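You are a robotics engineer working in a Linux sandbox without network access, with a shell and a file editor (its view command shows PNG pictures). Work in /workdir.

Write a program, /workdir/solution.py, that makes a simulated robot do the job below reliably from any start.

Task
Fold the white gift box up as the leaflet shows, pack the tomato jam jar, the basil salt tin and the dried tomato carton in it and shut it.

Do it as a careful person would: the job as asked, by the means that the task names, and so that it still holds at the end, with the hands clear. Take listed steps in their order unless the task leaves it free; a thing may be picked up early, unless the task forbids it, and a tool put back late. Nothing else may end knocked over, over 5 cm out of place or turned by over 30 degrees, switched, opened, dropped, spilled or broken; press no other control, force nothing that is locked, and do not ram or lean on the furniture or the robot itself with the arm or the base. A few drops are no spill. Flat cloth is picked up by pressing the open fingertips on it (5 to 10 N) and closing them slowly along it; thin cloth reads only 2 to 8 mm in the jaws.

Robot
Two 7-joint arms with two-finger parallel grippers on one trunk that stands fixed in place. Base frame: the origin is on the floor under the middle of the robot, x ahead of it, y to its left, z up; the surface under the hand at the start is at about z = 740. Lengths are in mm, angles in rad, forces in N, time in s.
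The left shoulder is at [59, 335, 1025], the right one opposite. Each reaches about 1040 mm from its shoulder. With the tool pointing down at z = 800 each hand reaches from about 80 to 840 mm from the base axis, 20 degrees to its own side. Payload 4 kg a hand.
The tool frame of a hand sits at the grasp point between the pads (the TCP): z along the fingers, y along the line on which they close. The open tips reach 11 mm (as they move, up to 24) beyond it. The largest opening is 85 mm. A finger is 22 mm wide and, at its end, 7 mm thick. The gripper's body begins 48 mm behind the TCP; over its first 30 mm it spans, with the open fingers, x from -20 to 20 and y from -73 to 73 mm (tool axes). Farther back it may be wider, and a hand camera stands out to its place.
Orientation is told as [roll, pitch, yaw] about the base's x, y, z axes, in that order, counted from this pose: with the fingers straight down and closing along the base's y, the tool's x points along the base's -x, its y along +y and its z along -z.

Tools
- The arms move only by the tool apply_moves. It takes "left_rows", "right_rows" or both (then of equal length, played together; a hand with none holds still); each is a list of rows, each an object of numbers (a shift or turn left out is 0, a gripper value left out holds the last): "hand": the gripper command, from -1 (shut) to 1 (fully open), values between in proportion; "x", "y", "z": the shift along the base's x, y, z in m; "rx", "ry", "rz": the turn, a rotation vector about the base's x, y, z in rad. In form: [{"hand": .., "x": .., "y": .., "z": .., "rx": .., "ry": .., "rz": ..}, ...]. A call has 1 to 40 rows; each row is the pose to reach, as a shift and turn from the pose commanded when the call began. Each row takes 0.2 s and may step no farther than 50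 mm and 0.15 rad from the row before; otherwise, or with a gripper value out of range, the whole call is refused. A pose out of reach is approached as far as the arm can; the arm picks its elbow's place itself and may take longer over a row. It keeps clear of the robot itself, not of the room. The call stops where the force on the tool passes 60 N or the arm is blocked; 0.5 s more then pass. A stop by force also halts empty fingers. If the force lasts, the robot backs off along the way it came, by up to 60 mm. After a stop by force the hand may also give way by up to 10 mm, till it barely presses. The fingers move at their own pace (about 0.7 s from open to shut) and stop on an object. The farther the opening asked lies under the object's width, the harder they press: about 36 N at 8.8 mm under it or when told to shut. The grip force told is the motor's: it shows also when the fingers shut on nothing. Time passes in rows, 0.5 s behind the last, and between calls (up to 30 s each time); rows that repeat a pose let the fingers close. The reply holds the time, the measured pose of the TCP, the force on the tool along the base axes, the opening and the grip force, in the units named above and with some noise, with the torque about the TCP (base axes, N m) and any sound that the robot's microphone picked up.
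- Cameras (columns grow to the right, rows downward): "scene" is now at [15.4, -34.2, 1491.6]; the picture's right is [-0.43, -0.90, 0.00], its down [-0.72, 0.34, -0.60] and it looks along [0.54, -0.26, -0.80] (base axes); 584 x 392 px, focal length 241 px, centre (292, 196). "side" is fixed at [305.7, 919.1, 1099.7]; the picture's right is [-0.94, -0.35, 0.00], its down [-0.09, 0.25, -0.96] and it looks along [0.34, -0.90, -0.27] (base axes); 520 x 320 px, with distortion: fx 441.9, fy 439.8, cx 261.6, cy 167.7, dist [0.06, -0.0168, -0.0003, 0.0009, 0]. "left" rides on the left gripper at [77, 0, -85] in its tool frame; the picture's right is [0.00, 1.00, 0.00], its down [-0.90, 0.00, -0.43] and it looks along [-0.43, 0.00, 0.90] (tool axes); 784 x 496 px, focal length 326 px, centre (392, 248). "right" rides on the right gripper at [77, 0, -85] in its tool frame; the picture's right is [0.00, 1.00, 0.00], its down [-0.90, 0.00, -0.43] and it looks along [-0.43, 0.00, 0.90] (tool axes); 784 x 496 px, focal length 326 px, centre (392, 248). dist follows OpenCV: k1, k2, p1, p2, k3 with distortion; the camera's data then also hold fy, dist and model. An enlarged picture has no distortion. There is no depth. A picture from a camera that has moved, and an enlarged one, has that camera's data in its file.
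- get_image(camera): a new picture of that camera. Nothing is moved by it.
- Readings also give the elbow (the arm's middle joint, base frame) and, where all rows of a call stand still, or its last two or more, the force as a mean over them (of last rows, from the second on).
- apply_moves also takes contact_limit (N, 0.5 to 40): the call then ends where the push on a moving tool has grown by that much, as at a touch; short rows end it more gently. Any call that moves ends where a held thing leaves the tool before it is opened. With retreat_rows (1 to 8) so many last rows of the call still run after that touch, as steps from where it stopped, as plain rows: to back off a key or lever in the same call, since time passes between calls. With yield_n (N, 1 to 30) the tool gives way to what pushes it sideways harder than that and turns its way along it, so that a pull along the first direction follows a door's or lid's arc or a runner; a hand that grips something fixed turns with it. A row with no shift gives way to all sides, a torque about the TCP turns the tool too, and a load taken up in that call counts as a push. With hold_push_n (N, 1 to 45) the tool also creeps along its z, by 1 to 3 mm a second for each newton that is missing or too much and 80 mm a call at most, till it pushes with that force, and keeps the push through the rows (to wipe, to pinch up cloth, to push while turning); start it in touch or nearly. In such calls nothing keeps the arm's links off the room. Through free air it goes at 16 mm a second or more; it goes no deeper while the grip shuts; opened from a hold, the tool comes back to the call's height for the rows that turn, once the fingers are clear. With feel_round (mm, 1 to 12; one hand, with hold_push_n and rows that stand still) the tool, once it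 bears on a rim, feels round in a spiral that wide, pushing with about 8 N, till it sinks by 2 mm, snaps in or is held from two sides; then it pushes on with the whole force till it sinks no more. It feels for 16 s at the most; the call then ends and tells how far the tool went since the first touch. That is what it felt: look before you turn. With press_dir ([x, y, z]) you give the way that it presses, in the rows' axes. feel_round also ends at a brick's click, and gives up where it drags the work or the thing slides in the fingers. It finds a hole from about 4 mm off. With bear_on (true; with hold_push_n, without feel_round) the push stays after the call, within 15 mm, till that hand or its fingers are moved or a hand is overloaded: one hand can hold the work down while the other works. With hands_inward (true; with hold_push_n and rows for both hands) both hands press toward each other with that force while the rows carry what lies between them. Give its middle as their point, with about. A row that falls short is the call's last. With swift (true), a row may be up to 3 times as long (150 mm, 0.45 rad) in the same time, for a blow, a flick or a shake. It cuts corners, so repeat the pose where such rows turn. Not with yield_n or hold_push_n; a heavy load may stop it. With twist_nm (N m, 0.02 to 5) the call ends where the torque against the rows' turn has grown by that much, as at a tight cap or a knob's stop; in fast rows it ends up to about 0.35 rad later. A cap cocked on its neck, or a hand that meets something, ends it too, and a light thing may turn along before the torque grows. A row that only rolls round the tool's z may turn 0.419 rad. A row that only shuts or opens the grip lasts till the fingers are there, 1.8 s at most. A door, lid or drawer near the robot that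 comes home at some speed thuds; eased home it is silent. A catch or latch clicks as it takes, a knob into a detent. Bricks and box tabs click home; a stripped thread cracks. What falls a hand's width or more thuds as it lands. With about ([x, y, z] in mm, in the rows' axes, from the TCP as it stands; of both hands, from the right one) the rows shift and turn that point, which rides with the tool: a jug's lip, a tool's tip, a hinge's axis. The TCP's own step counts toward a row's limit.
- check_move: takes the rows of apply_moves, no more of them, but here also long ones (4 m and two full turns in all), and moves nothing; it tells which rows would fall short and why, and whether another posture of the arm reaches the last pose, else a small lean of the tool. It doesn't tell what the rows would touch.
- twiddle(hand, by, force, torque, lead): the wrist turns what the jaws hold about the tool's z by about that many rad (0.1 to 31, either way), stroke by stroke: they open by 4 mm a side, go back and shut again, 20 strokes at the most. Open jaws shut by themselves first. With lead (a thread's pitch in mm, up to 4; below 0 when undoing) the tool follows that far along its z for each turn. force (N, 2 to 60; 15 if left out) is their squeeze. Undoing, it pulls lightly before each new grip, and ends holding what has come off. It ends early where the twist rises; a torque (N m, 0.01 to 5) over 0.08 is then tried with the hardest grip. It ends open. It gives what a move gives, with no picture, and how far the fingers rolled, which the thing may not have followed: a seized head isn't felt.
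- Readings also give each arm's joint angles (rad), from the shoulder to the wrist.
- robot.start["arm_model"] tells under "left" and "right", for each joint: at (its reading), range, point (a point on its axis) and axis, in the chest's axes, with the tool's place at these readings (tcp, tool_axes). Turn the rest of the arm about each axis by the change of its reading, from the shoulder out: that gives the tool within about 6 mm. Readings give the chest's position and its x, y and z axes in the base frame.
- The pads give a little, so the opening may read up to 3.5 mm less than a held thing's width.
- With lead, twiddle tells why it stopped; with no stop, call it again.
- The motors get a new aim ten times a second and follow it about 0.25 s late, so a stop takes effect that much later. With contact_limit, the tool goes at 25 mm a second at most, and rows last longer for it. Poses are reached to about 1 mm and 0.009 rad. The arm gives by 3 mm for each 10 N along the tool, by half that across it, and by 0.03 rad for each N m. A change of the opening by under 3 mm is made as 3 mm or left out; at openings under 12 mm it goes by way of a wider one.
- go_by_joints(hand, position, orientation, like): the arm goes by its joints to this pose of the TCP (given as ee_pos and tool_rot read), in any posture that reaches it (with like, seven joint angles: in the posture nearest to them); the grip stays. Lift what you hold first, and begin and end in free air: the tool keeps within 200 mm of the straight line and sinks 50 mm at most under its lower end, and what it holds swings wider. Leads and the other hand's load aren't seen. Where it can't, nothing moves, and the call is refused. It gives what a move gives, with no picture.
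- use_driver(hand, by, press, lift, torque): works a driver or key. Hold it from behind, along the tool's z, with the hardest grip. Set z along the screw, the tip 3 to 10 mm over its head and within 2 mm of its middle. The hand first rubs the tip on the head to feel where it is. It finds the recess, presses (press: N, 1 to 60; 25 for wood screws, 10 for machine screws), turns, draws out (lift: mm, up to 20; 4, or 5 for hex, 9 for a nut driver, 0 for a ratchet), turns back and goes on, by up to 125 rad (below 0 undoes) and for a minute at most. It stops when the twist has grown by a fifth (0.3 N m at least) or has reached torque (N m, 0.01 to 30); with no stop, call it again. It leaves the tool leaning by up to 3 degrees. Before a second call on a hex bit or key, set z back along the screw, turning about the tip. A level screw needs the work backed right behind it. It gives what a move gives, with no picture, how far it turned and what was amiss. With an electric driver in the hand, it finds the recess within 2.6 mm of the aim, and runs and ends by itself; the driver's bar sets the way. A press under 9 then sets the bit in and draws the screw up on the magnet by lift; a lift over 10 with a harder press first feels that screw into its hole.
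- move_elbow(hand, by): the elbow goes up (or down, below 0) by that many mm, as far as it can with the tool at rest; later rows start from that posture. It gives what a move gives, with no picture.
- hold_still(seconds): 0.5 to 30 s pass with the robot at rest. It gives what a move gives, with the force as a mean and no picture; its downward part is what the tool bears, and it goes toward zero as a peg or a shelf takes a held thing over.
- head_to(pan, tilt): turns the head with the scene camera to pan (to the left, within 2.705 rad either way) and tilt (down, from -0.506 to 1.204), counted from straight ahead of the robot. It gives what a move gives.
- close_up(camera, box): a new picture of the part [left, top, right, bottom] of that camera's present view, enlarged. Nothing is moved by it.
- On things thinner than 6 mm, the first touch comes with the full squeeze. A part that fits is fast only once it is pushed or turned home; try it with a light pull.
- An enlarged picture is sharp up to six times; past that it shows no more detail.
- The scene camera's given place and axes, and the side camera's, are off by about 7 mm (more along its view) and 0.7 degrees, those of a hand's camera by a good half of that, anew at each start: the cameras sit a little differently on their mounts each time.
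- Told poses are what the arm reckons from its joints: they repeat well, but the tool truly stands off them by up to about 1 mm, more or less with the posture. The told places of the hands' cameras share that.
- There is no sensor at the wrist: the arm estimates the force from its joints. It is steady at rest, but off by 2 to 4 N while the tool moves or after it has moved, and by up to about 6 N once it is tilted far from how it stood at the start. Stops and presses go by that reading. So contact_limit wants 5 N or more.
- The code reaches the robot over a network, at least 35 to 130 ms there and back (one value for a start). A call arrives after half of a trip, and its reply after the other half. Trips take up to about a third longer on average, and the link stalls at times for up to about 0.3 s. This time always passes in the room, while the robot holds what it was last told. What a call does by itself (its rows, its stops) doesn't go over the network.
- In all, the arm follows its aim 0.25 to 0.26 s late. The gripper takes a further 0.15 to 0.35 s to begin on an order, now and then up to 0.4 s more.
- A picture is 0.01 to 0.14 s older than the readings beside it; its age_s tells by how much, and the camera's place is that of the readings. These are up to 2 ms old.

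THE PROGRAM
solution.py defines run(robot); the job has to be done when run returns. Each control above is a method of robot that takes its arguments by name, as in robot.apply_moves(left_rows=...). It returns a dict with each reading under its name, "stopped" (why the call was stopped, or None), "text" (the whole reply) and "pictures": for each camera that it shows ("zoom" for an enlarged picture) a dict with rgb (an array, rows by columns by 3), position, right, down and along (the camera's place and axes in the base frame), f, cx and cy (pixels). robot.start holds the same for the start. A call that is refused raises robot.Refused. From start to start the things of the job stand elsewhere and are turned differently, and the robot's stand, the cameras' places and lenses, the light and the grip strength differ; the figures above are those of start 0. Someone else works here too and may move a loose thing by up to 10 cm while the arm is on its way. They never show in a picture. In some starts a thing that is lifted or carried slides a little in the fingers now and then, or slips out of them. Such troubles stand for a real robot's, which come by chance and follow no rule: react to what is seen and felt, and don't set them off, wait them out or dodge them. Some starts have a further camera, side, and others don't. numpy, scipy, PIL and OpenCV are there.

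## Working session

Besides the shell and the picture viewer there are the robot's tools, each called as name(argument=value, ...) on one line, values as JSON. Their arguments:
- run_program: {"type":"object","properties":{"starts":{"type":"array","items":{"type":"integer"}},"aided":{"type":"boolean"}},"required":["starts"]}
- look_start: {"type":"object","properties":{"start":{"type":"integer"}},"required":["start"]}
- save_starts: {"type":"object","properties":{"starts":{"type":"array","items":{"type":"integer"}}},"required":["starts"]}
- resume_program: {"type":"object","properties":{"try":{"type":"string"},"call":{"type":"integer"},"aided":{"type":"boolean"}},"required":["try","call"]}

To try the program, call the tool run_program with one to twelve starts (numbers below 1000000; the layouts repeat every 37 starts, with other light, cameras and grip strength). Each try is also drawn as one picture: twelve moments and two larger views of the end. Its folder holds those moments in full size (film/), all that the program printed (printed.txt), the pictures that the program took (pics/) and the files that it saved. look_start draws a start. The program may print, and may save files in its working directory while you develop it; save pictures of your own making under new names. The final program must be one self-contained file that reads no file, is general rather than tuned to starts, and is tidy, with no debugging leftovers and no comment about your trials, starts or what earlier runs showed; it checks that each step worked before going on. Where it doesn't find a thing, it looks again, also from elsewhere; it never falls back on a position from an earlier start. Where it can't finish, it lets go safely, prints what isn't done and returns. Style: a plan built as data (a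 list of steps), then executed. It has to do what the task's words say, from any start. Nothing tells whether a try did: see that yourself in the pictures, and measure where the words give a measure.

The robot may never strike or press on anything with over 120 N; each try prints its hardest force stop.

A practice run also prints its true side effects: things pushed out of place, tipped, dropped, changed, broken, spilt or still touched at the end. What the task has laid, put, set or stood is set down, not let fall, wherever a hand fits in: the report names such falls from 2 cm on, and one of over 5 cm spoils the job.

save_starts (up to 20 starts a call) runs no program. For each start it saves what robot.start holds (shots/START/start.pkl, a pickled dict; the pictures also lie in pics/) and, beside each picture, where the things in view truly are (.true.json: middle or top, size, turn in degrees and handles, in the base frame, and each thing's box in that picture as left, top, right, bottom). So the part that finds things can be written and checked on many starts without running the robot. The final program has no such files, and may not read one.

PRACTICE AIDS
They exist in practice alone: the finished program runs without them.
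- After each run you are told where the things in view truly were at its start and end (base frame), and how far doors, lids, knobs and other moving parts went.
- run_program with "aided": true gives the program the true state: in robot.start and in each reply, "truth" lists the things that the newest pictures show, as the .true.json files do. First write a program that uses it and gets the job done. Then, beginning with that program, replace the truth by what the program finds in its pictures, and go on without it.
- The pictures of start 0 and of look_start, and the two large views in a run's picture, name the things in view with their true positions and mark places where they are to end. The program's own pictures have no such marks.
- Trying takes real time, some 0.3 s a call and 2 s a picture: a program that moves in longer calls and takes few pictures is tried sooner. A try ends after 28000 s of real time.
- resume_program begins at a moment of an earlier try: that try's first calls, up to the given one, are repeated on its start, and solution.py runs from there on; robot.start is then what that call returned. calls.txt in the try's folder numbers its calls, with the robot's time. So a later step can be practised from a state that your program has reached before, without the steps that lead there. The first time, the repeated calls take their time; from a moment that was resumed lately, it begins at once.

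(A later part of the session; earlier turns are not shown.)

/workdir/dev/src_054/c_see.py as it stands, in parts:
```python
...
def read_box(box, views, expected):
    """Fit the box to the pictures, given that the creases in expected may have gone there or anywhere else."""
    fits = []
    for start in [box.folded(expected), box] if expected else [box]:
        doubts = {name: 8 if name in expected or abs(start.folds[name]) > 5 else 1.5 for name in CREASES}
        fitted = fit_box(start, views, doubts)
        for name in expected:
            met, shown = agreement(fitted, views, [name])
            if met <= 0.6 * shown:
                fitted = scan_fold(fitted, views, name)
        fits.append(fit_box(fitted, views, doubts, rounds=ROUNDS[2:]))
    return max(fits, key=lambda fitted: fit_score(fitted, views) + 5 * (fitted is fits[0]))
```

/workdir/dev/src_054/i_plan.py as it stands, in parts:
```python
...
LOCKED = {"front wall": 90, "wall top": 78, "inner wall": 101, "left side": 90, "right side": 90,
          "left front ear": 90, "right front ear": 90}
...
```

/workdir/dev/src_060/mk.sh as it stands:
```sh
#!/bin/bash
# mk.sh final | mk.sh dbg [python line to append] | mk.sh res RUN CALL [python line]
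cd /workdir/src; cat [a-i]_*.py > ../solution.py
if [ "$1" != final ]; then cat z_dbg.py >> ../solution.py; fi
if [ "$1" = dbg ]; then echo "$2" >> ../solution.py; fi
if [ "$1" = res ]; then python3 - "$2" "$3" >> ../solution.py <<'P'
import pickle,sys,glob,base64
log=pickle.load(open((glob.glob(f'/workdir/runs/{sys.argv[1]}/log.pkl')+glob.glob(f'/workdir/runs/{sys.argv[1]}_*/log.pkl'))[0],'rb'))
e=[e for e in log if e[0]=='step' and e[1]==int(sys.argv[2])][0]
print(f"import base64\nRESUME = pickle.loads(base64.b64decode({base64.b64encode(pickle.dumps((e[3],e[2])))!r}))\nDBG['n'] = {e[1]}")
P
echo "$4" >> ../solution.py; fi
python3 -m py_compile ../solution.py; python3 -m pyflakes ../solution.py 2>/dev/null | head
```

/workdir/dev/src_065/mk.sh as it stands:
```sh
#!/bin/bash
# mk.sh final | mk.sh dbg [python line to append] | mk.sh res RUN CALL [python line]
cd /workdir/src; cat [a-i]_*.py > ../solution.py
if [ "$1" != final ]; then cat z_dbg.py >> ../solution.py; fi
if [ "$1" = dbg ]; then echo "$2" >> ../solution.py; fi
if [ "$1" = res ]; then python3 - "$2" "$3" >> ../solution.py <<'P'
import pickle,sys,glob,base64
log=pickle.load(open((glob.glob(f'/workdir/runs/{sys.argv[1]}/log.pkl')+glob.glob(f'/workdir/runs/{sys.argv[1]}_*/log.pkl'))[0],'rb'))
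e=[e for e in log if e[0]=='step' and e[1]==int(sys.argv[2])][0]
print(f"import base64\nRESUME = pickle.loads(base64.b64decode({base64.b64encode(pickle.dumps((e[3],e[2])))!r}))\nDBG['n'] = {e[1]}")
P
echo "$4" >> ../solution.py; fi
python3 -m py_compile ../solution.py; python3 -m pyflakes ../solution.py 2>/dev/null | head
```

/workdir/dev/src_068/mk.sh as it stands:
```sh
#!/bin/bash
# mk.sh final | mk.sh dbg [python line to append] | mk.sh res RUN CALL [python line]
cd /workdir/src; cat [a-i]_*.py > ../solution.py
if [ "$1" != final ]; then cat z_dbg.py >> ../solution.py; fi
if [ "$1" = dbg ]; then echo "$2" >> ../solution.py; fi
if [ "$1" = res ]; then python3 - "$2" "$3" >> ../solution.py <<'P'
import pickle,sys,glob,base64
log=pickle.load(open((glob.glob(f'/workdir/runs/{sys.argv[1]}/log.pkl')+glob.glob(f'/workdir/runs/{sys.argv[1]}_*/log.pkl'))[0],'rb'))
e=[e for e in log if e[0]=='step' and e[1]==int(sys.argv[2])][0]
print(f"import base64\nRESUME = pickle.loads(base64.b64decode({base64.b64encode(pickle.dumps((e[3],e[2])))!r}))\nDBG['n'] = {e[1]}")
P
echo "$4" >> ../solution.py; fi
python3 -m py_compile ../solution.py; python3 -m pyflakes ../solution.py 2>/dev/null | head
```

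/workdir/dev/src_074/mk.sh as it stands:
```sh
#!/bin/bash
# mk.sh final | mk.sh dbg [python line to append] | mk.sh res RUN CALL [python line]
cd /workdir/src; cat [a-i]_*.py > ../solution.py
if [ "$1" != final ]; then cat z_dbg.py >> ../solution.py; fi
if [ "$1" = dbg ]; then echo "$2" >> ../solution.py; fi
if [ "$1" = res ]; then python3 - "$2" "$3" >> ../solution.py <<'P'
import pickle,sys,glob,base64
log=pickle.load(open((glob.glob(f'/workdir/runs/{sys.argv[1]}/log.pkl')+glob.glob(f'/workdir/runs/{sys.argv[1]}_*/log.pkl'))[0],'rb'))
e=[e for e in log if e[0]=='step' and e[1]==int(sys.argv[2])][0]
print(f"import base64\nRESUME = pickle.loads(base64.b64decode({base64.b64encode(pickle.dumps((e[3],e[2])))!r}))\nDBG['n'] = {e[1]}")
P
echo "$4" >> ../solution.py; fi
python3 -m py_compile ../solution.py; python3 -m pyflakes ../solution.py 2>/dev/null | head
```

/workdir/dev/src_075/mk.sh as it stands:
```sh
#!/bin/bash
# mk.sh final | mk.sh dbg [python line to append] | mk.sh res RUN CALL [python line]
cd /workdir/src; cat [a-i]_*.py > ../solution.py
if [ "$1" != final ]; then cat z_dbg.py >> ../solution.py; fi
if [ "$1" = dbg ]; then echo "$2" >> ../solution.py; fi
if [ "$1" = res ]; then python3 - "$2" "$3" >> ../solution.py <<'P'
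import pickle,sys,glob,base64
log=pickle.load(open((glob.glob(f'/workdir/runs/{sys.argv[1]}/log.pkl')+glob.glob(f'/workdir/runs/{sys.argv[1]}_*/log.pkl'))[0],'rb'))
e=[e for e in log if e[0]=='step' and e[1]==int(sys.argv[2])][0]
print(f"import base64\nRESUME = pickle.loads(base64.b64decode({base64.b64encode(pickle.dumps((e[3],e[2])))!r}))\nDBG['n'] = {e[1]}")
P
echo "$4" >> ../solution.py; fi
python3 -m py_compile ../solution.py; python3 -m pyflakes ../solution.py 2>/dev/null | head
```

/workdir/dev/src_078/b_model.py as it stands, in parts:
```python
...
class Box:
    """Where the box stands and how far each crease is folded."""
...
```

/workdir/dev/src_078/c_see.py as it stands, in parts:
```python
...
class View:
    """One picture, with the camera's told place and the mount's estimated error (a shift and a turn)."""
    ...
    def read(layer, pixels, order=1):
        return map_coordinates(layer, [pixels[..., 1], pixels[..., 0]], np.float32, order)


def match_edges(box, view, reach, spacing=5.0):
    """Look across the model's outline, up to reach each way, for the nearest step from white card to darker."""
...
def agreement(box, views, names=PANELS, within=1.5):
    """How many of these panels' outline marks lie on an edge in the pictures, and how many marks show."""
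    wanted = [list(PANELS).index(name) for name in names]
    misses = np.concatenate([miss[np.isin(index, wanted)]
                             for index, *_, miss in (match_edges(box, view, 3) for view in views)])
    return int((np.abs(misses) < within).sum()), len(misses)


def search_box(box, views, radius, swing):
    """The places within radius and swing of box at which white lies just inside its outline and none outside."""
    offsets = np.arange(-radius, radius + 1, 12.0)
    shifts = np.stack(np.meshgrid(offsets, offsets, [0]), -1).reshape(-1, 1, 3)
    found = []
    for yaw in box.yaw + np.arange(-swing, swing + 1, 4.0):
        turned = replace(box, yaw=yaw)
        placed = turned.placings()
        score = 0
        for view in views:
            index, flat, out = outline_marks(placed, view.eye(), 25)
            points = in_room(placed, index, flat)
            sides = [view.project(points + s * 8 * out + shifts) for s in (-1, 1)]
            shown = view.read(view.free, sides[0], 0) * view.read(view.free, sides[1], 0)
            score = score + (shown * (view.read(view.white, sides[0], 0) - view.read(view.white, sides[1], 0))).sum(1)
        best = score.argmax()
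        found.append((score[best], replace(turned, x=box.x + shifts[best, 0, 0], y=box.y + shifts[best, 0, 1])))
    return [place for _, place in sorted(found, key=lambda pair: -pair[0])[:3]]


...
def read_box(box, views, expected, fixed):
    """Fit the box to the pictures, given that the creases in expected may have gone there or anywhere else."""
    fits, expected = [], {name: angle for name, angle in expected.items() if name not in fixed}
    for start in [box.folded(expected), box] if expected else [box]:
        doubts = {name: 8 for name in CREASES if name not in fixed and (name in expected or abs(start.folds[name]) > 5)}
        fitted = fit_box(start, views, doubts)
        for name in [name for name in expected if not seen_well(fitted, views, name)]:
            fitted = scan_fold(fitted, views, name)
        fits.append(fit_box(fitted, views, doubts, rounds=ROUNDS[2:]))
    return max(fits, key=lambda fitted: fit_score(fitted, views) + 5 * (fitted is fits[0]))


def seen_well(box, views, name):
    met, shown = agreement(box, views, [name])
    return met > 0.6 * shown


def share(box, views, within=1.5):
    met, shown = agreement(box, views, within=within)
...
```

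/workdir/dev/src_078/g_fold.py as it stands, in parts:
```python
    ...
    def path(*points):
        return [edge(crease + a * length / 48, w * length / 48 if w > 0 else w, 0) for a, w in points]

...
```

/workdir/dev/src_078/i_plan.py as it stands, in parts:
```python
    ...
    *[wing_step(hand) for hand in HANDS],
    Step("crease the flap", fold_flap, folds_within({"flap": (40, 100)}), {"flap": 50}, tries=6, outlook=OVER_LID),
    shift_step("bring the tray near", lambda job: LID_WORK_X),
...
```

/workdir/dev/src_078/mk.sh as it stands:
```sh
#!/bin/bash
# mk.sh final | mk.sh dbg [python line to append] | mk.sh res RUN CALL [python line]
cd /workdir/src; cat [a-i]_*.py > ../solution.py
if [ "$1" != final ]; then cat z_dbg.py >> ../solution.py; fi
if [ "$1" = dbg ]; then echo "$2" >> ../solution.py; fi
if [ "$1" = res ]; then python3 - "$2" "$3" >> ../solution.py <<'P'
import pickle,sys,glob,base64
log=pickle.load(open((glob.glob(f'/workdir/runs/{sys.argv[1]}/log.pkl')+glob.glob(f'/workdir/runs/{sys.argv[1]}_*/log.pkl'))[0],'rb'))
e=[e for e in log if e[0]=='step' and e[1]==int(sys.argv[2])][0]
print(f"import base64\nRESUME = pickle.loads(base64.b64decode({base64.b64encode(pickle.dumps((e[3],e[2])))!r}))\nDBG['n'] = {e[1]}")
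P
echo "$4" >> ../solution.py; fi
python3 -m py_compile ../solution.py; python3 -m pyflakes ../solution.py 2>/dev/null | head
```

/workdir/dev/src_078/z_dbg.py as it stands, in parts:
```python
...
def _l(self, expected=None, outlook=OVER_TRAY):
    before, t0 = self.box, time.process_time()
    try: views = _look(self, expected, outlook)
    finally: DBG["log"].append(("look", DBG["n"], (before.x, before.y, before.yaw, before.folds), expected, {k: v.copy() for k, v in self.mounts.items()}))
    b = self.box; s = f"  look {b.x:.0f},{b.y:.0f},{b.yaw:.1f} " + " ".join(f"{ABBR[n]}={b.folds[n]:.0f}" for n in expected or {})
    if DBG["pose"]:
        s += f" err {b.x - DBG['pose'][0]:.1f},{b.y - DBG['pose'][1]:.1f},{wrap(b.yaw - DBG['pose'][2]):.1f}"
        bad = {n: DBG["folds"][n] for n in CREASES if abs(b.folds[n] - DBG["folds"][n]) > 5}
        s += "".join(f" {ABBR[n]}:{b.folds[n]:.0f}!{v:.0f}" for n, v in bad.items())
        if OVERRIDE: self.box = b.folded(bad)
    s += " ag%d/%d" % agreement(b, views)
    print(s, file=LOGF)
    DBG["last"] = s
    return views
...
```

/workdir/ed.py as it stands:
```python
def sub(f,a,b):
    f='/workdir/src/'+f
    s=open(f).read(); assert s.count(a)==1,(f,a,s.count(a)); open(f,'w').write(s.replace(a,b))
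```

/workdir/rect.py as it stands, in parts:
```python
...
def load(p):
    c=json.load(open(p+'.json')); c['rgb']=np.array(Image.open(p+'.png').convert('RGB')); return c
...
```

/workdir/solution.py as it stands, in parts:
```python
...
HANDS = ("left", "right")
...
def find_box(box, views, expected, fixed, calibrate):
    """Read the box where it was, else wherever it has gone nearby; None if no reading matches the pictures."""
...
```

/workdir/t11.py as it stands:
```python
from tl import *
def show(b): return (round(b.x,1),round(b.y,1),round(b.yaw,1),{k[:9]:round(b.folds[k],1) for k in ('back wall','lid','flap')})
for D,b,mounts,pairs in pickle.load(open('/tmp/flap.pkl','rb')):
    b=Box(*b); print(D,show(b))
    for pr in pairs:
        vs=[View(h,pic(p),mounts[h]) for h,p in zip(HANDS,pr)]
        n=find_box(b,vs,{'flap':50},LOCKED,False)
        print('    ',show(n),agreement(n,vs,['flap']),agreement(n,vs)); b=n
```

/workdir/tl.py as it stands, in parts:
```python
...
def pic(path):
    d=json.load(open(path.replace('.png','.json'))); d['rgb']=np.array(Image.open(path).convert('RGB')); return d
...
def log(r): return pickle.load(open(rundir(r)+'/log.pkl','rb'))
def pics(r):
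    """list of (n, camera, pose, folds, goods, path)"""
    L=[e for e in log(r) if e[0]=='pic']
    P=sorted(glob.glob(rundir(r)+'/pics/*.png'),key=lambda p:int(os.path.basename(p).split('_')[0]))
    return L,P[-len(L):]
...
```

View /workdir/v.png

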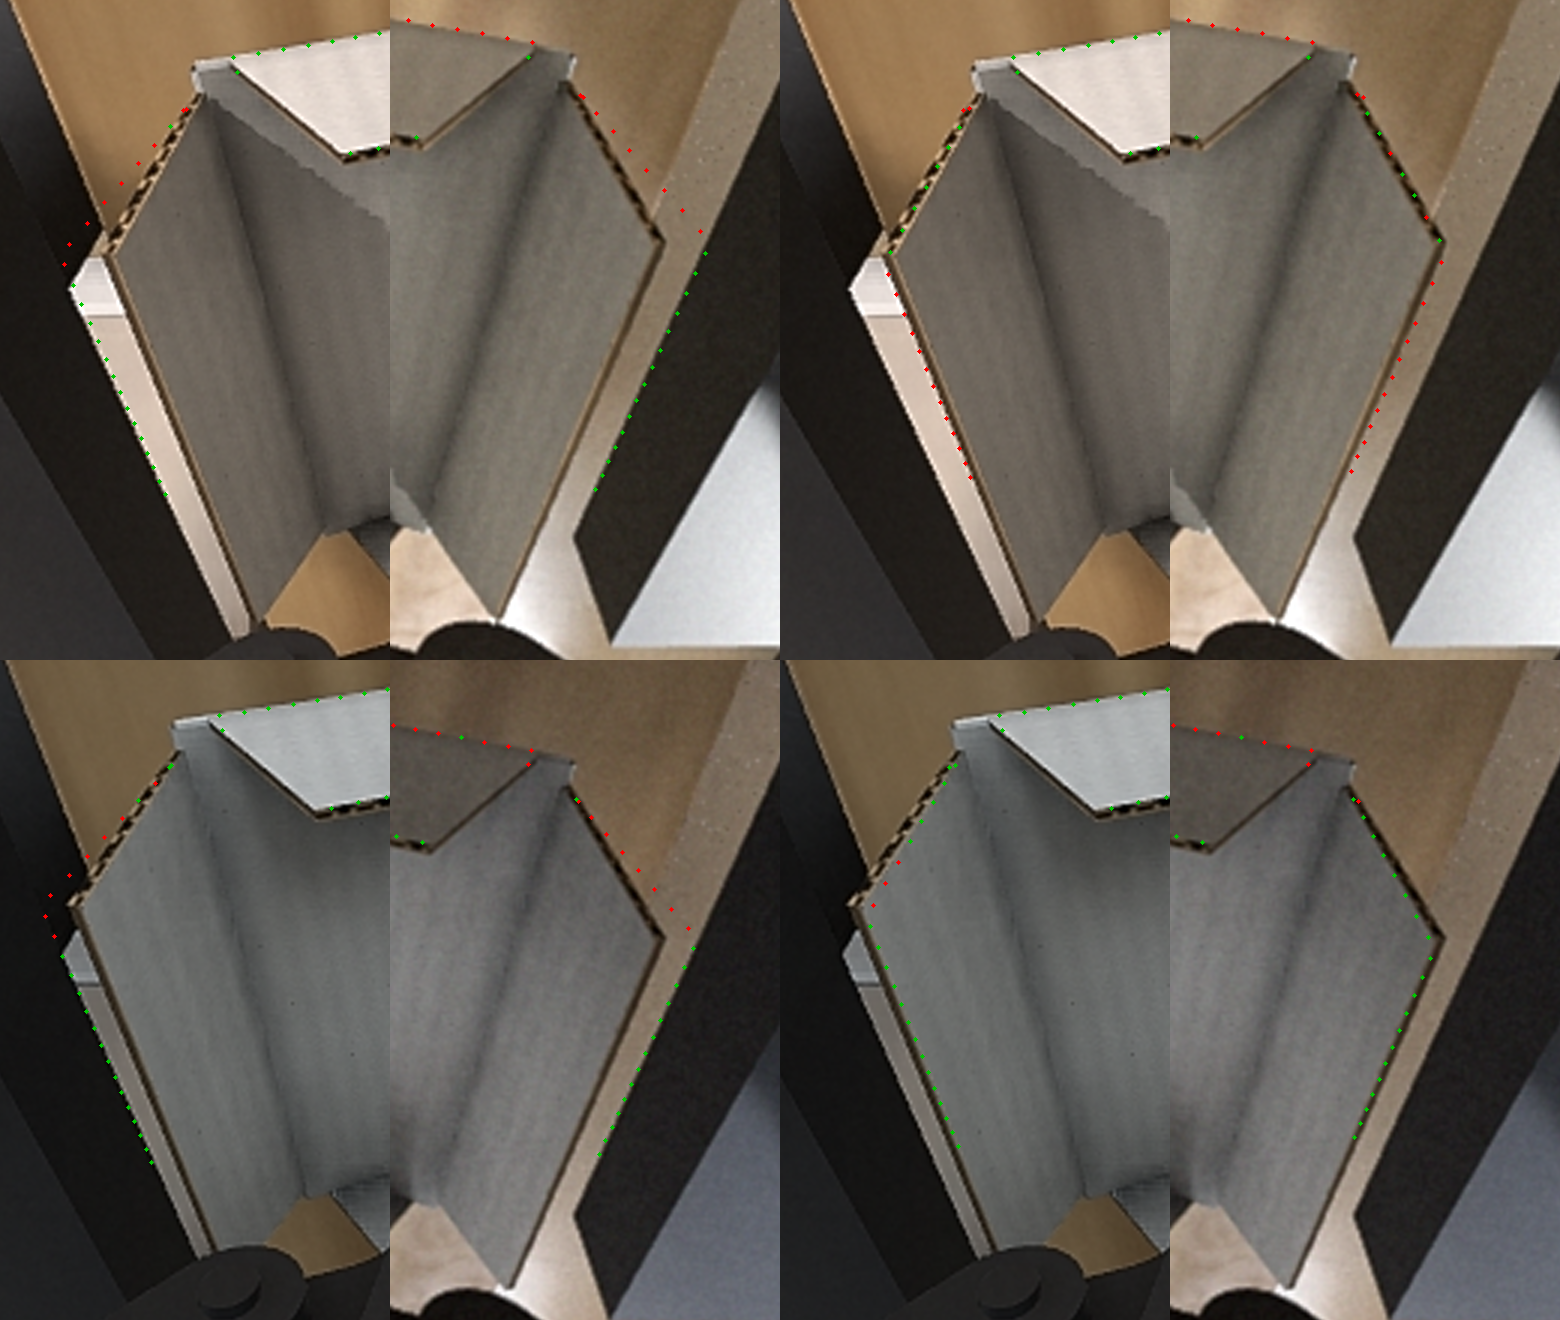

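```bash
cd /workdir; PYTHONPATH=/workdir python3 - <<'E'
from ed import sub
sub('c_see.py',"        for name in [name for name in expected if not seen_well(fitted, views, name)]:\n","        for name in expected:\n")
sub('c_see.py','''def seen_well(box, views, name):
    met, shown = agreement(box, views, [name])
    return met > 0.6 * shown


''','')
sub('i_plan.py','{"flap": 50}','{"flap": 57}')
E
grep -n "agreement(" src/[a-i]*.py; sed -i "s/{'flap':50}/{'flap':57}/" t11.py; python3 t11.py | sed 's/np.float64//g' | grep -v runs
cat > t13.py <<'E'
import os; os.environ['OMP_NUM_THREADS']='1'; os.environ['OPENBLAS_NUM_THREADS']='1'
from tl import *
from multiprocessing import Pool
def one(r):
    lg=log(r); L,P=pics(r); path={e[1]:p for e,p in zip(L,P)}; ent={e[1]:e for e in L}
    out=[]; lastpics=None
    for e in lg:
        if e[0]!='look': continue
        n=e[1]
        if n not in path or n-1 not in path: continue
        now=(n-1,n)
        if e[3] and ent[n][3] is not None:
            fixed=LOCKED if e[2][3]['inner wall']==95 else ()
            names=[k for k in e[3] if k not in fixed]
            for kind,ns in (('real',now),('none',lastpics)):
                if not names or ns is None or kind=='none' and ('front wall' in e[3] or 'back wall' in e[3]): continue
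                vs=[View(ent[k][2],pic(path[k]),e[4][ent[k][2]].copy()) for k in ns]
                truth=ent[ns[1]][4]; t0=time.process_time()
                f=read_box(Box(*e[2][:3],e[2][3]),vs,e[3],fixed)
                out.append((r,n,kind,names,[truth[k] for k in names],[f.folds[k] for k in names],np.hypot(f.x-ent[ns[1]][3][0],f.y-ent[ns[1]][3][1]),time.process_time()-t0))
        lastpics=now
    return out
if __name__=='__main__':
    rs=[(int(d.split('/')[-1][:3]),int(d.split('start')[1])) for a in sys.argv[1:] for d in sorted(glob.glob(f'/workdir/runs/{a}*'))]
    with Pool(2) as p: o=[x for r in p.map(one,rs,1) for x in r]
    pickle.dump(o,open('/tmp/looks2.pkl','wb')); print(len(o))
E
nohup python3 t13.py 074 068 > /tmp/t13.out 2>&1 &
```

```text
src/c_see.py:101:def agreement(box, views, names=PANELS, within=1.5):
src/c_see.py:130:    met, shown = agreement(box, views, within=2.0)
src/c_see.py:158:    met, shown = agreement(box, views, within=within)
     ((567.8), (171.4), (89.6), {'back wall': (21.9), 'lid': (-0.4), 'flap': (59.0)}) (37, 43) (386, 473)
     ((617.5), (170.5), (89.5), {'back wall': (22.3), 'lid': (-0.9), 'flap': (59.4)}) (30, 39) (395, 485)
     ((567.6), (169.4), (88.3), {'back wall': (23.1), 'lid': (-1.6), 'flap': (59.0)}) (36, 43) (427, 479)
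     ((567.7), (170.1), (89.6), {'back wall': (21.3), 'lid': (-0.9), 'flap': (59.6)}) (38, 46) (452, 482)
     ((569.3), (171.6), (90.3), {'back wall': (24.2), 'lid': (-2.9), 'flap': (56.9)}) (27, 43) (411, 483)
     ((568.0), (171.4), (90.6), {'back wall': (23.2), 'lid': (-2.7), 'flap': (59.1)}) (39, 44) (440, 483)
     ((564.3), (169.6), (88.8), {'back wall': (21.0), 'lid': (1.0), 'flap': (59.1)}) (38, 43) (401, 469)
     ((568.7), (169.5), (89.2), {'back wall': (23.6), 'lid': (-2.7), 'flap': (61.1)}) (37, 44) (401, 472)
     ((579.8), (171.7), (90.2), {'back wall': (23.4), 'lid': (-2.7), 'flap': (61.5)}) (34, 39) (381, 479)
     ((619.0), (169.3), (90.0), {'back wall': (22.5), 'lid': (-2.0), 'flap': (59.6)}) (35, 39) (364, 468)
     ((568.5), (170.7), (89.5), {'back wall': (22.5), 'lid': (-1.7), 'flap': (56.9)}) (43, 44) (411, 479)
```

```bash
for i in $(seq 1 57); do pgrep -f t13.py >/dev/null || break; sleep 10; done; cat /tmp/t13.out
```

```text
(no output)
```

```bash
cd /workdir; PYTHONPATH=/workdir python3 - <<'E'
s=open('/workdir/src/c_see.py').read()
a=s.index("def agreement("); b=s.index("def search_box(")
s=s[:a]+'''def agreement(box, views, within):
    """How many of the outline marks lie on an edge in the pictures, and how many marks show."""
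    misses = np.concatenate([match_edges(box, view, 3)[-1] for view in views])
    return int((np.abs(misses) < within).sum()), len(misses)


'''+s[b:]
s=s.replace("agreement(box, views, within=2.0)","agreement(box, views, 2.0)").replace("agreement(box, views, within=within)","agreement(box, views, within)")
open('/workdir/src/c_see.py','w').write(s)
from ed import sub
sub('z_dbg.py','agreement(b, views)','agreement(b, views, 1.5)')
E
for i in $(seq 1 57); do pgrep -f "python3 t13" >/dev/null || break; sleep 10; done; cat /tmp/t13.out; pgrep -af t13 | head -3
```

```text
(no output)
```

```bash
cd /workdir; cat > t14.py <<'E'
import pickle,numpy as np
from collections import defaultdict
S=defaultdict(list)
for r,n,kind,names,truth,got,d,t in pickle.load(open('/tmp/looks2.pkl','rb')):
    e=np.abs(np.array(truth)-got)
    for k,x in zip(names,e): S[names[0],k,kind].append((x,d,t))
    if e[0]>7 or d>3: print(r,n,kind,names,np.round(truth),np.round(got),round(d,1))
for k,v in sorted(S.items()): v=np.array(v); print(k,len(v),'err',np.round(np.percentile(v[:,0],[50,100])),'pos',round(v[:,1].max(),1),'t',round(v[:,2].max(),1))
E
while kill -0 13800 2>/dev/null; do sleep 5; done; cat /tmp/t13.out; python3 t14.py
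```

```text
548
(74, 2226) 272 none ['flap'] [0.] [-11.] 1.6
(74, 2228) 260 real ['flap'] [55.] [64.] 0.8
(74, 2230) 260 real ['flap'] [55.] [63.] 0.8
(74, 2232) 291 real ['flap'] [55.] [64.] 1.2
(74, 2235) 258 real ['flap'] [55.] [63.] 1.6
(74, 2238) 295 real ['flap'] [54.] [62.] 2.1
(74, 2240) 287 none ['flap'] [0.] [-10.] 1.4
(74, 2242) 259 real ['flap'] [55.] [63.] 1.4
(68, 1012) 230 none ['flap'] [0.] [-8.] 0.9
(68, 1052) 226 none ['flap'] [0.] [-9.] 1.2
(68, 1092) 215 real ['flap'] [54.] [66.] 1.5
(68, 1131) 224 none ['flap'] [0.] [-10.] 1.7
(68, 778) 152 real ['right back ear'] [90.] [93.] 3.1
(68, 855) 219 real ['flap'] [55.] [68.] 1.6
(68, 855) 219 none ['flap'] [0.] [-9.] 1.5
(68, 895) 280 none ['flap'] [0.] [-9.] 0.6
(68, 934) 255 none ['right wing'] [0.] [8.] 1.6
(68, 934) 276 real ['flap'] [56.] [67.] 2.0
(68, 934) 276 none ['flap'] [0.] [-7.] 1.9
('back wall', 'back wall', 'real') 48 err [0. 2.] pos 2.4 t 7.3
('back wall', 'flap', 'real') 24 err [40. 45.] pos 2.4 t 7.3
('back wall', 'lid', 'real') 48 err [0. 3.] pos 2.4 t 7.3
('flap', 'flap', 'none') 24 err [ 7. 11.] pos 1.9 t 1.6
('flap', 'flap', 'real') 24 err [ 7. 13.] pos 2.9 t 1.6
('inner wall', 'inner wall', 'none') 24 err [1. 1.] pos 2.0 t 1.7
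('inner wall', 'inner wall', 'real') 24 err [3. 6.] pos 2.5 t 1.6
('left back ear', 'left back ear', 'none') 24 err [0. 1.] pos 2.3 t 2.2
('left back ear', 'left back ear', 'real') 24 err [0. 6.] pos 2.1 t 2.2
('left front ear', 'left front ear', 'none') 24 err [0. 1.] pos 1.7 t 2.2
('left front ear', 'left front ear', 'real') 24 err [1. 2.] pos 2.0 t 2.1
('left side', 'left back ear', 'none') 24 err [1. 2.] pos 2.1 t 5.0
('left side', 'left back ear', 'real') 24 err [0. 1.] pos 1.8 t 5.0
('left side', 'left front ear', 'none') 24 err [0. 2.] pos 2.1 t 5.0
('left side', 'left front ear', 'real') 24 err [0. 1.] pos 1.8 t 5.0
('left side', 'left side', 'none') 24 err [1. 4.] pos 2.1 t 5.0
('left side', 'left side', 'real') 24 err [1. 1.] pos 1.8 t 5.0
('left wing', 'left wing', 'none') 24 err [1. 2.] pos 2.1 t 1.6
('left wing', 'left wing', 'real') 24 err [1. 2.] pos 1.9 t 1.7
('right back ear', 'right back ear', 'none') 24 err [1. 2.] pos 2.1 t 2.2
('right back ear', 'right back ear', 'real') 24 err [1. 3.] pos 3.1 t 2.2
('right front ear', 'right front ear', 'none') 24 err [0. 2.] pos 2.0 t 2.2
('right front ear', 'right front ear', 'real') 24 err [1. 2.] pos 1.9 t 2.2
('right side', 'right back ear', 'none') 34 err [1. 2.] pos 1.8 t 5.0
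('right side', 'right back ear', 'real') 34 err [1. 1.] pos 1.7 t 5.2
('right side', 'right front ear', 'none') 34 err [0. 1.] pos 1.8 t 5.0
('right side', 'right front ear', 'real') 34 err [0. 2.] pos 1.7 t 5.2
('right side', 'right side', 'none') 34 err [2. 3.] pos 1.8 t 5.0
('right side', 'right side', 'real') 34 err [1. 3.] pos 1.7 t 5.2
('right wing', 'right wing', 'none') 24 err [4. 7.] pos 2.0 t 1.6
('right wing', 'right wing', 'real') 24 err [2. 4.] pos 1.9 t 1.6
```

```bash
cd /workdir; cat > t15.py <<'E'
from tl import *
D='runs/076_start2225/pics/'
e=[e for e in log((76,2225)) if e[0]=='look'][0]; mounts=e[4]
for ns in ((283,284),(298,299),(313,314),(343,344),(373,374)):
    vs=[View(h,pic(glob.glob(D+f'{n}_*.png')[0]),mounts[h].copy()) for h,n in zip(HANDS,ns)]
    print(round(find_box(Box(*e[2][:3],e[2][3]),vs,{'flap':57},LOCKED,False).folds['flap']),end=' ')
E
python3 t15.py; cd src; ./mk.sh final; cd ..; diff solution.py dev/solution_078.py
```

```text
-9 -9 -10 -10 -10 288,290c288,292
< def agreement(box, views, within):
<     """How many of the outline marks lie on an edge in the pictures, and how many marks show."""
<     misses = np.concatenate([match_edges(box, view, 3)[-1] for view in views])
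---
> def agreement(box, views, names=PANELS, within=1.5):
>     """How many of these panels' outline marks lie on an edge in the pictures, and how many marks show."""
>     wanted = [list(PANELS).index(name) for name in names]
>     misses = np.concatenate([miss[np.isin(index, wanted)]
>                              for index, *_, miss in (match_edges(box, view, 3) for view in views)])
315c317
<     met, shown = agreement(box, views, 2.0)
---
>     met, shown = agreement(box, views, within=2.0)
336c338
<         for name in expected:
---
>         for name in [name for name in expected if not seen_well(fitted, views, name)]:
341a344,348
> def seen_well(box, views, name):
>     met, shown = agreement(box, views, [name])
>     return met > 0.6 * shown
> 
> 
343c350
<     met, shown = agreement(box, views, within)
---
>     met, shown = agreement(box, views, within=within)
1325c1332
<     Step("crease the flap", fold_flap, folds_within({"flap": (40, 100)}), {"flap": 57}, tries=6, outlook=OVER_LID),
---
>     Step("crease the flap", fold_flap, folds_within({"flap": (40, 100)}), {"flap": 50}, tries=6, outlook=OVER_LID),
```

run_program(starts=[6009,6010,6011,6012,6013,6014,6015,6016,6017,6018,6019,6020])

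```text
start 6009: the program ran to its end; ended at 736 s after 385 calls; force stops 0; side effects: none; picture: runs/079_start6009/film.png
truly, at the start (base frame, mm): white gift box middle [635.0, 100.0, 741.0], turned 55.0 degrees; tomato jam jar middle [599.0, -124.0, 759.0], turned -105.0 degrees; white gift box inside top [634.0, 101.0, 743.0], turned 55.0 degrees; basil salt tin middle [818.0, -167.0, 753.0], turned 44.0 degrees; dried tomato carton middle [451.0, -116.0, 753.0], turned -141.0 degrees; white gift box back wall middle [549.0, 161.0, 741.0], turned to -0.0 degrees (shut 90.0, open 0.0); white gift box lid middle [467.0, 219.0, 741.0], turned to 0.0 degrees (shut 90.0, open 0.0); white gift box left back ear middle [486.0, 71.0, 741.0], turned to 0.0 degrees (shut 90.0, open 0.0); white gift box left lid wing middle [407.0, 139.0, 741.0], turned to 0.0 degrees (shut 90.0, open 0.0); white gift box right back ear middle [614.0, 251.0, 741.0], turned to 0.0 degrees (shut 90.0, open 0.0); white gift box right lid wing middle [523.0, 303.0, 741.0], turned to 0.0 degrees (shut 90.0, open 0.0); white gift box lid flap middle [389.0, 275.0, 741.0], turned to 0.0 degrees (shut 90.0, open 0.0); white gift box left side middle [571.0, 10.0, 741.0], turned to 0.0 degrees (shut 90.0, open 0.0); white gift box right side middle [699.0, 190.0, 741.0], turned to 0.0 degrees (shut 90.0, open 0.0); white gift box front wall middle [722.0, 39.0, 741.0], turned to -0.0 degrees (shut 90.0, open 0.0); white gift box left front ear middle [659.0, -52.0, 741.0], turned to -0.0 degrees (shut 90.0, open 0.0)
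truly, at the end (base frame, mm): white gift box middle [550.0, 169.0, 741.0], turned 90.0 degrees; tomato jam jar middle [566.0, 206.0, 762.0], turned -57.0 degrees; white gift box inside top [548.0, 169.0, 743.0], turned 90.0 degrees; basil salt tin middle [566.0, 133.0, 756.0], turned 102.0 degrees; dried tomato carton middle [503.0, 171.0, 756.0], turned -90.0 degrees; white gift box right lid wing middle [546.0, 251.0, 770.0], turned to 92.6 degrees (shut 90.0, open 0.0); white gift box left lid wing middle [545.0, 88.0, 770.0], turned to 92.8 degrees (shut 90.0, open 0.0); white gift box right side middle [550.0, 256.0, 766.0], turned to 89.3 degrees (shut 90.0, open 0.0); white gift box left side middle [549.0, 83.0, 766.0], turned to 89.9 degrees (shut 90.0, open 0.0); white gift box lid middle [543.0, 169.0, 788.0], turned to 93.3 degrees (shut 90.0, open 0.0); white gift box right back ear middle [472.0, 230.0, 766.0], turned to 89.4 degrees (shut 90.0, open 0.0); white gift box left back ear middle [471.0, 110.0, 766.0], turned to 90.2 degrees (shut 90.0, open 0.0); white gift box right front ear middle [629.0, 226.0, 766.0], turned to 89.6 degrees (shut 90.0, open 0.0); white gift box left front ear middle [628.0, 111.0, 766.0], turned to 89.6 degrees (shut 90.0, open 0.0); white gift box wall top middle [628.0, 169.0, 790.0], turned to 83.4 degrees (shut 90.0, open 0.0); white gift box lid flap middle [620.0, 169.0, 767.0], turned to 86.4 degrees (shut 90.0, open 0.0)
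truly, parts that move: white gift box back wall turns from 90 (shut) to 0 (open) degrees: -0 at the start, -1.3 to 90.5 on the way, 87.6 at the end; white gift box lid turns from 90 (shut) to 0 (open) degrees: 0 at the start, -1.2 to 93.3 on the way, 93.3 at the end; white gift box left back ear turns from 90 (shut) to 0 (open) degrees: 0 at the start, -69.2 to 172 on the way, 90.2 at the end; white gift box left lid wing turns from 90 (shut) to 0 (open) degrees: 0 at the start, 0 to 172 on the way, 92.8 at the end; white gift box right back ear turns from 90 (shut) to 0 (open) degrees: 0 at the start, -77.2 to 171.7 on the way, 89.4 at the end; white gift box right lid wing turns from 90 (shut) to 0 (open) degrees: 0 at the start, 0 to 172 on the way, 92.6 at the end; white gift box lid flap turns from 90 (shut) to 0 (open) degrees: 0 at the start, 0 to 107.3 on the way, 86.4 at the end; white gift box left side turns from 90 (shut) to 0 (open) degrees: 0 at the start, 0 to 159.3 on the way, 89.9 at the end
The box is folded, packed and shut.

start 6010: the program ran to its end; ended at 800 s after 409 calls; force stops 0; side effects: none; picture: runs/079_start6010/film.png
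truly, at the start (base frame, mm): white gift box middle [619.0, -58.0, 741.0], turned 104.0 degrees; tomato jam jar middle [895.0, -178.0, 759.0], turned 169.0 degrees; white gift box inside top [618.0, -59.0, 743.0], turned 104.0 degrees; basil salt tin middle [723.0, -240.0, 753.0], turned -15.0 degrees; dried tomato carton middle [617.0, -297.0, 753.0], turned -10.0 degrees; white gift box right back ear middle [490.0, 22.0, 741.0], turned to 0.0 degrees (shut 90.0, open 0.0); white gift box right lid wing middle [391.0, -13.0, 741.0], turned to 0.0 degrees (shut 90.0, open 0.0); white gift box left lid wing middle [441.0, -208.0, 741.0], turned to 0.0 degrees (shut 90.0, open 0.0); white gift box left back ear middle [545.0, -191.0, 741.0], turned to 0.0 degrees (shut 90.0, open 0.0); white gift box right side middle [592.0, 49.0, 741.0], turned to 0.0 degrees (shut 90.0, open 0.0); white gift box back wall middle [517.0, -85.0, 741.0], turned to -0.0 degrees (shut 90.0, open 0.0); white gift box lid middle [419.0, -110.0, 741.0], turned to -0.0 degrees (shut 90.0, open 0.0); white gift box left side middle [647.0, -166.0, 741.0], turned to 0.0 degrees (shut 90.0, open 0.0); white gift box lid flap middle [326.0, -134.0, 741.0], turned to -0.0 degrees (shut 90.0, open 0.0); white gift box right front ear middle [696.0, 75.0, 741.0], turned to -0.0 degrees (shut 90.0, open 0.0); white gift box front wall middle [722.0, -32.0, 741.0], turned to -0.0 degrees (shut 90.0, open 0.0)
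truly, at the end (base frame, mm): white gift box middle [550.0, 167.0, 741.0], turned 90.0 degrees; tomato jam jar middle [567.0, 209.0, 762.0], turned -111.0 degrees; white gift box inside top [549.0, 167.0, 743.0], turned 90.0 degrees; basil salt tin middle [567.0, 137.0, 756.0], turned 69.0 degrees; dried tomato carton middle [505.0, 172.0, 756.0], turned 90.0 degrees; white gift box right lid wing middle [546.0, 249.0, 771.0], turned to 92.3 degrees (shut 90.0, open 0.0); white gift box left lid wing middle [547.0, 86.0, 771.0], turned to 92.2 degrees (shut 90.0, open 0.0); white gift box right side middle [550.0, 254.0, 766.0], turned to 89.2 degrees (shut 90.0, open 0.0); white gift box left side middle [551.0, 81.0, 766.0], turned to 89.6 degrees (shut 90.0, open 0.0); white gift box lid middle [543.0, 167.0, 789.0], turned to 92.9 degrees (shut 90.0, open 0.0); white gift box left back ear middle [472.0, 108.0, 766.0], turned to 89.4 degrees (shut 90.0, open 0.0); white gift box right back ear middle [472.0, 227.0, 766.0], turned to 89.5 degrees (shut 90.0, open 0.0); white gift box right front ear middle [629.0, 225.0, 766.0], turned to 89.6 degrees (shut 90.0, open 0.0); white gift box left front ear middle [629.0, 110.0, 766.0], turned to 89.6 degrees (shut 90.0, open 0.0); white gift box wall top middle [629.0, 168.0, 790.0], turned to 81.6 degrees (shut 90.0, open 0.0); white gift box lid flap middle [621.0, 168.0, 769.0], turned to 86.7 degrees (shut 90.0, open 0.0)
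truly, parts that move: white gift box right back ear turns from 90 (shut) to 0 (open) degrees: 0 at the start, -76.4 to 172 on the way, 89.5 at the end; white gift box right lid wing turns from 90 (shut) to 0 (open) degrees: 0 at the start, 0 to 172 on the way, 92.3 at the end; white gift box left lid wing turns from 90 (shut) to 0 (open) degrees: 0 at the start, 0 to 172 on the way, 92.2 at the end; white gift box left back ear turns from 90 (shut) to 0 (open) degrees: 0 at the start, -73.5 to 171.5 on the way, 89.4 at the end; white gift box right side turns from 90 (shut) to 0 (open) degrees: 0 at the start, 0 to 160.8 on the way, 89.2 at the end; white gift box back wall turns from 90 (shut) to 0 (open) degrees: -0 at the start, -0.9 to 90.5 on the way, 87.4 at the end; white gift box lid turns from 90 (shut) to 0 (open) degrees: -0 at the start, -0.9 to 92.9 on the way, 92.9 at the end; white gift box left side turns from 90 (shut) to 0 (open) degrees: 0 at the start, 0 to 160.2 on the way, 89.6 at the end
The box is folded, packed and shut.

start 6011: the program ran to its end; ended at 861 s after 453 calls; force stops 0; side effects: none; picture: runs/079_start6011/film.png
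truly, at the start (base frame, mm): white gift box middle [574.0, 177.0, 741.0], turned -21.0 degrees; tomato jam jar middle [454.0, -69.0, 759.0], turned 174.0 degrees; white gift box inside top [574.0, 179.0, 743.0], turned -21.0 degrees; basil salt tin middle [658.0, -190.0, 753.0], turned 83.0 degrees; dried tomato carton middle [795.0, -207.0, 753.0], turned -150.0 degrees; white gift box left front ear middle [432.0, 117.0, 741.0], turned to -0.0 degrees (shut 90.0, open 0.0); white gift box left side middle [471.0, 217.0, 741.0], turned to 0.0 degrees (shut 90.0, open 0.0); white gift box front wall middle [535.0, 79.0, 741.0], turned to -0.0 degrees (shut 90.0, open 0.0); white gift box wall top middle [525.0, 53.0, 741.0], turned to -0.0 degrees (shut 90.0, open 0.0); white gift box inner wall middle [515.0, 28.0, 741.0], turned to 0.0 degrees (shut 90.0, open 0.0); white gift box left back ear middle [509.0, 315.0, 741.0], turned to 0.0 degrees (shut 90.0, open 0.0); white gift box back wall middle [612.0, 276.0, 741.0], turned to -0.0 degrees (shut 90.0, open 0.0); white gift box right front ear middle [638.0, 37.0, 741.0], turned to -0.0 degrees (shut 90.0, open 0.0); white gift box right side middle [677.0, 137.0, 741.0], turned to 0.0 degrees (shut 90.0, open 0.0); white gift box left lid wing middle [556.0, 409.0, 741.0], turned to 0.0 degrees (shut 90.0, open 0.0); white gift box right back ear middle [715.0, 235.0, 741.0], turned to 0.0 degrees (shut 90.0, open 0.0)
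truly, at the end (base frame, mm): white gift box middle [548.0, 168.0, 741.0], turned 90.0 degrees; tomato jam jar middle [564.0, 204.0, 762.0], turned -140.0 degrees; white gift box inside top [547.0, 168.0, 743.0], turned 90.0 degrees; basil salt tin middle [564.0, 132.0, 756.0], turned 142.0 degrees; dried tomato carton middle [501.0, 168.0, 756.0], turned -90.0 degrees; white gift box right lid wing middle [544.0, 249.0, 770.0], turned to 92.5 degrees (shut 90.0, open 0.0); white gift box left lid wing middle [544.0, 87.0, 770.0], turned to 92.8 degrees (shut 90.0, open 0.0); white gift box right side middle [548.0, 255.0, 766.0], turned to 89.3 degrees (shut 90.0, open 0.0); white gift box left side middle [548.0, 81.0, 766.0], turned to 89.9 degrees (shut 90.0, open 0.0); white gift box lid middle [541.0, 168.0, 788.0], turned to 93.3 degrees (shut 90.0, open 0.0); white gift box right back ear middle [470.0, 228.0, 766.0], turned to 89.6 degrees (shut 90.0, open 0.0); white gift box left back ear middle [470.0, 109.0, 765.0], turned to 89.4 degrees (shut 90.0, open 0.0); white gift box right front ear middle [627.0, 225.0, 766.0], turned to 89.6 degrees (shut 90.0, open 0.0); white gift box left front ear middle [627.0, 110.0, 766.0], turned to 89.6 degrees (shut 90.0, open 0.0); white gift box wall top middle [627.0, 168.0, 790.0], turned to 80.6 degrees (shut 90.0, open 0.0); white gift box lid flap middle [618.0, 168.0, 768.0], turned to 86.4 degrees (shut 90.0, open 0.0)
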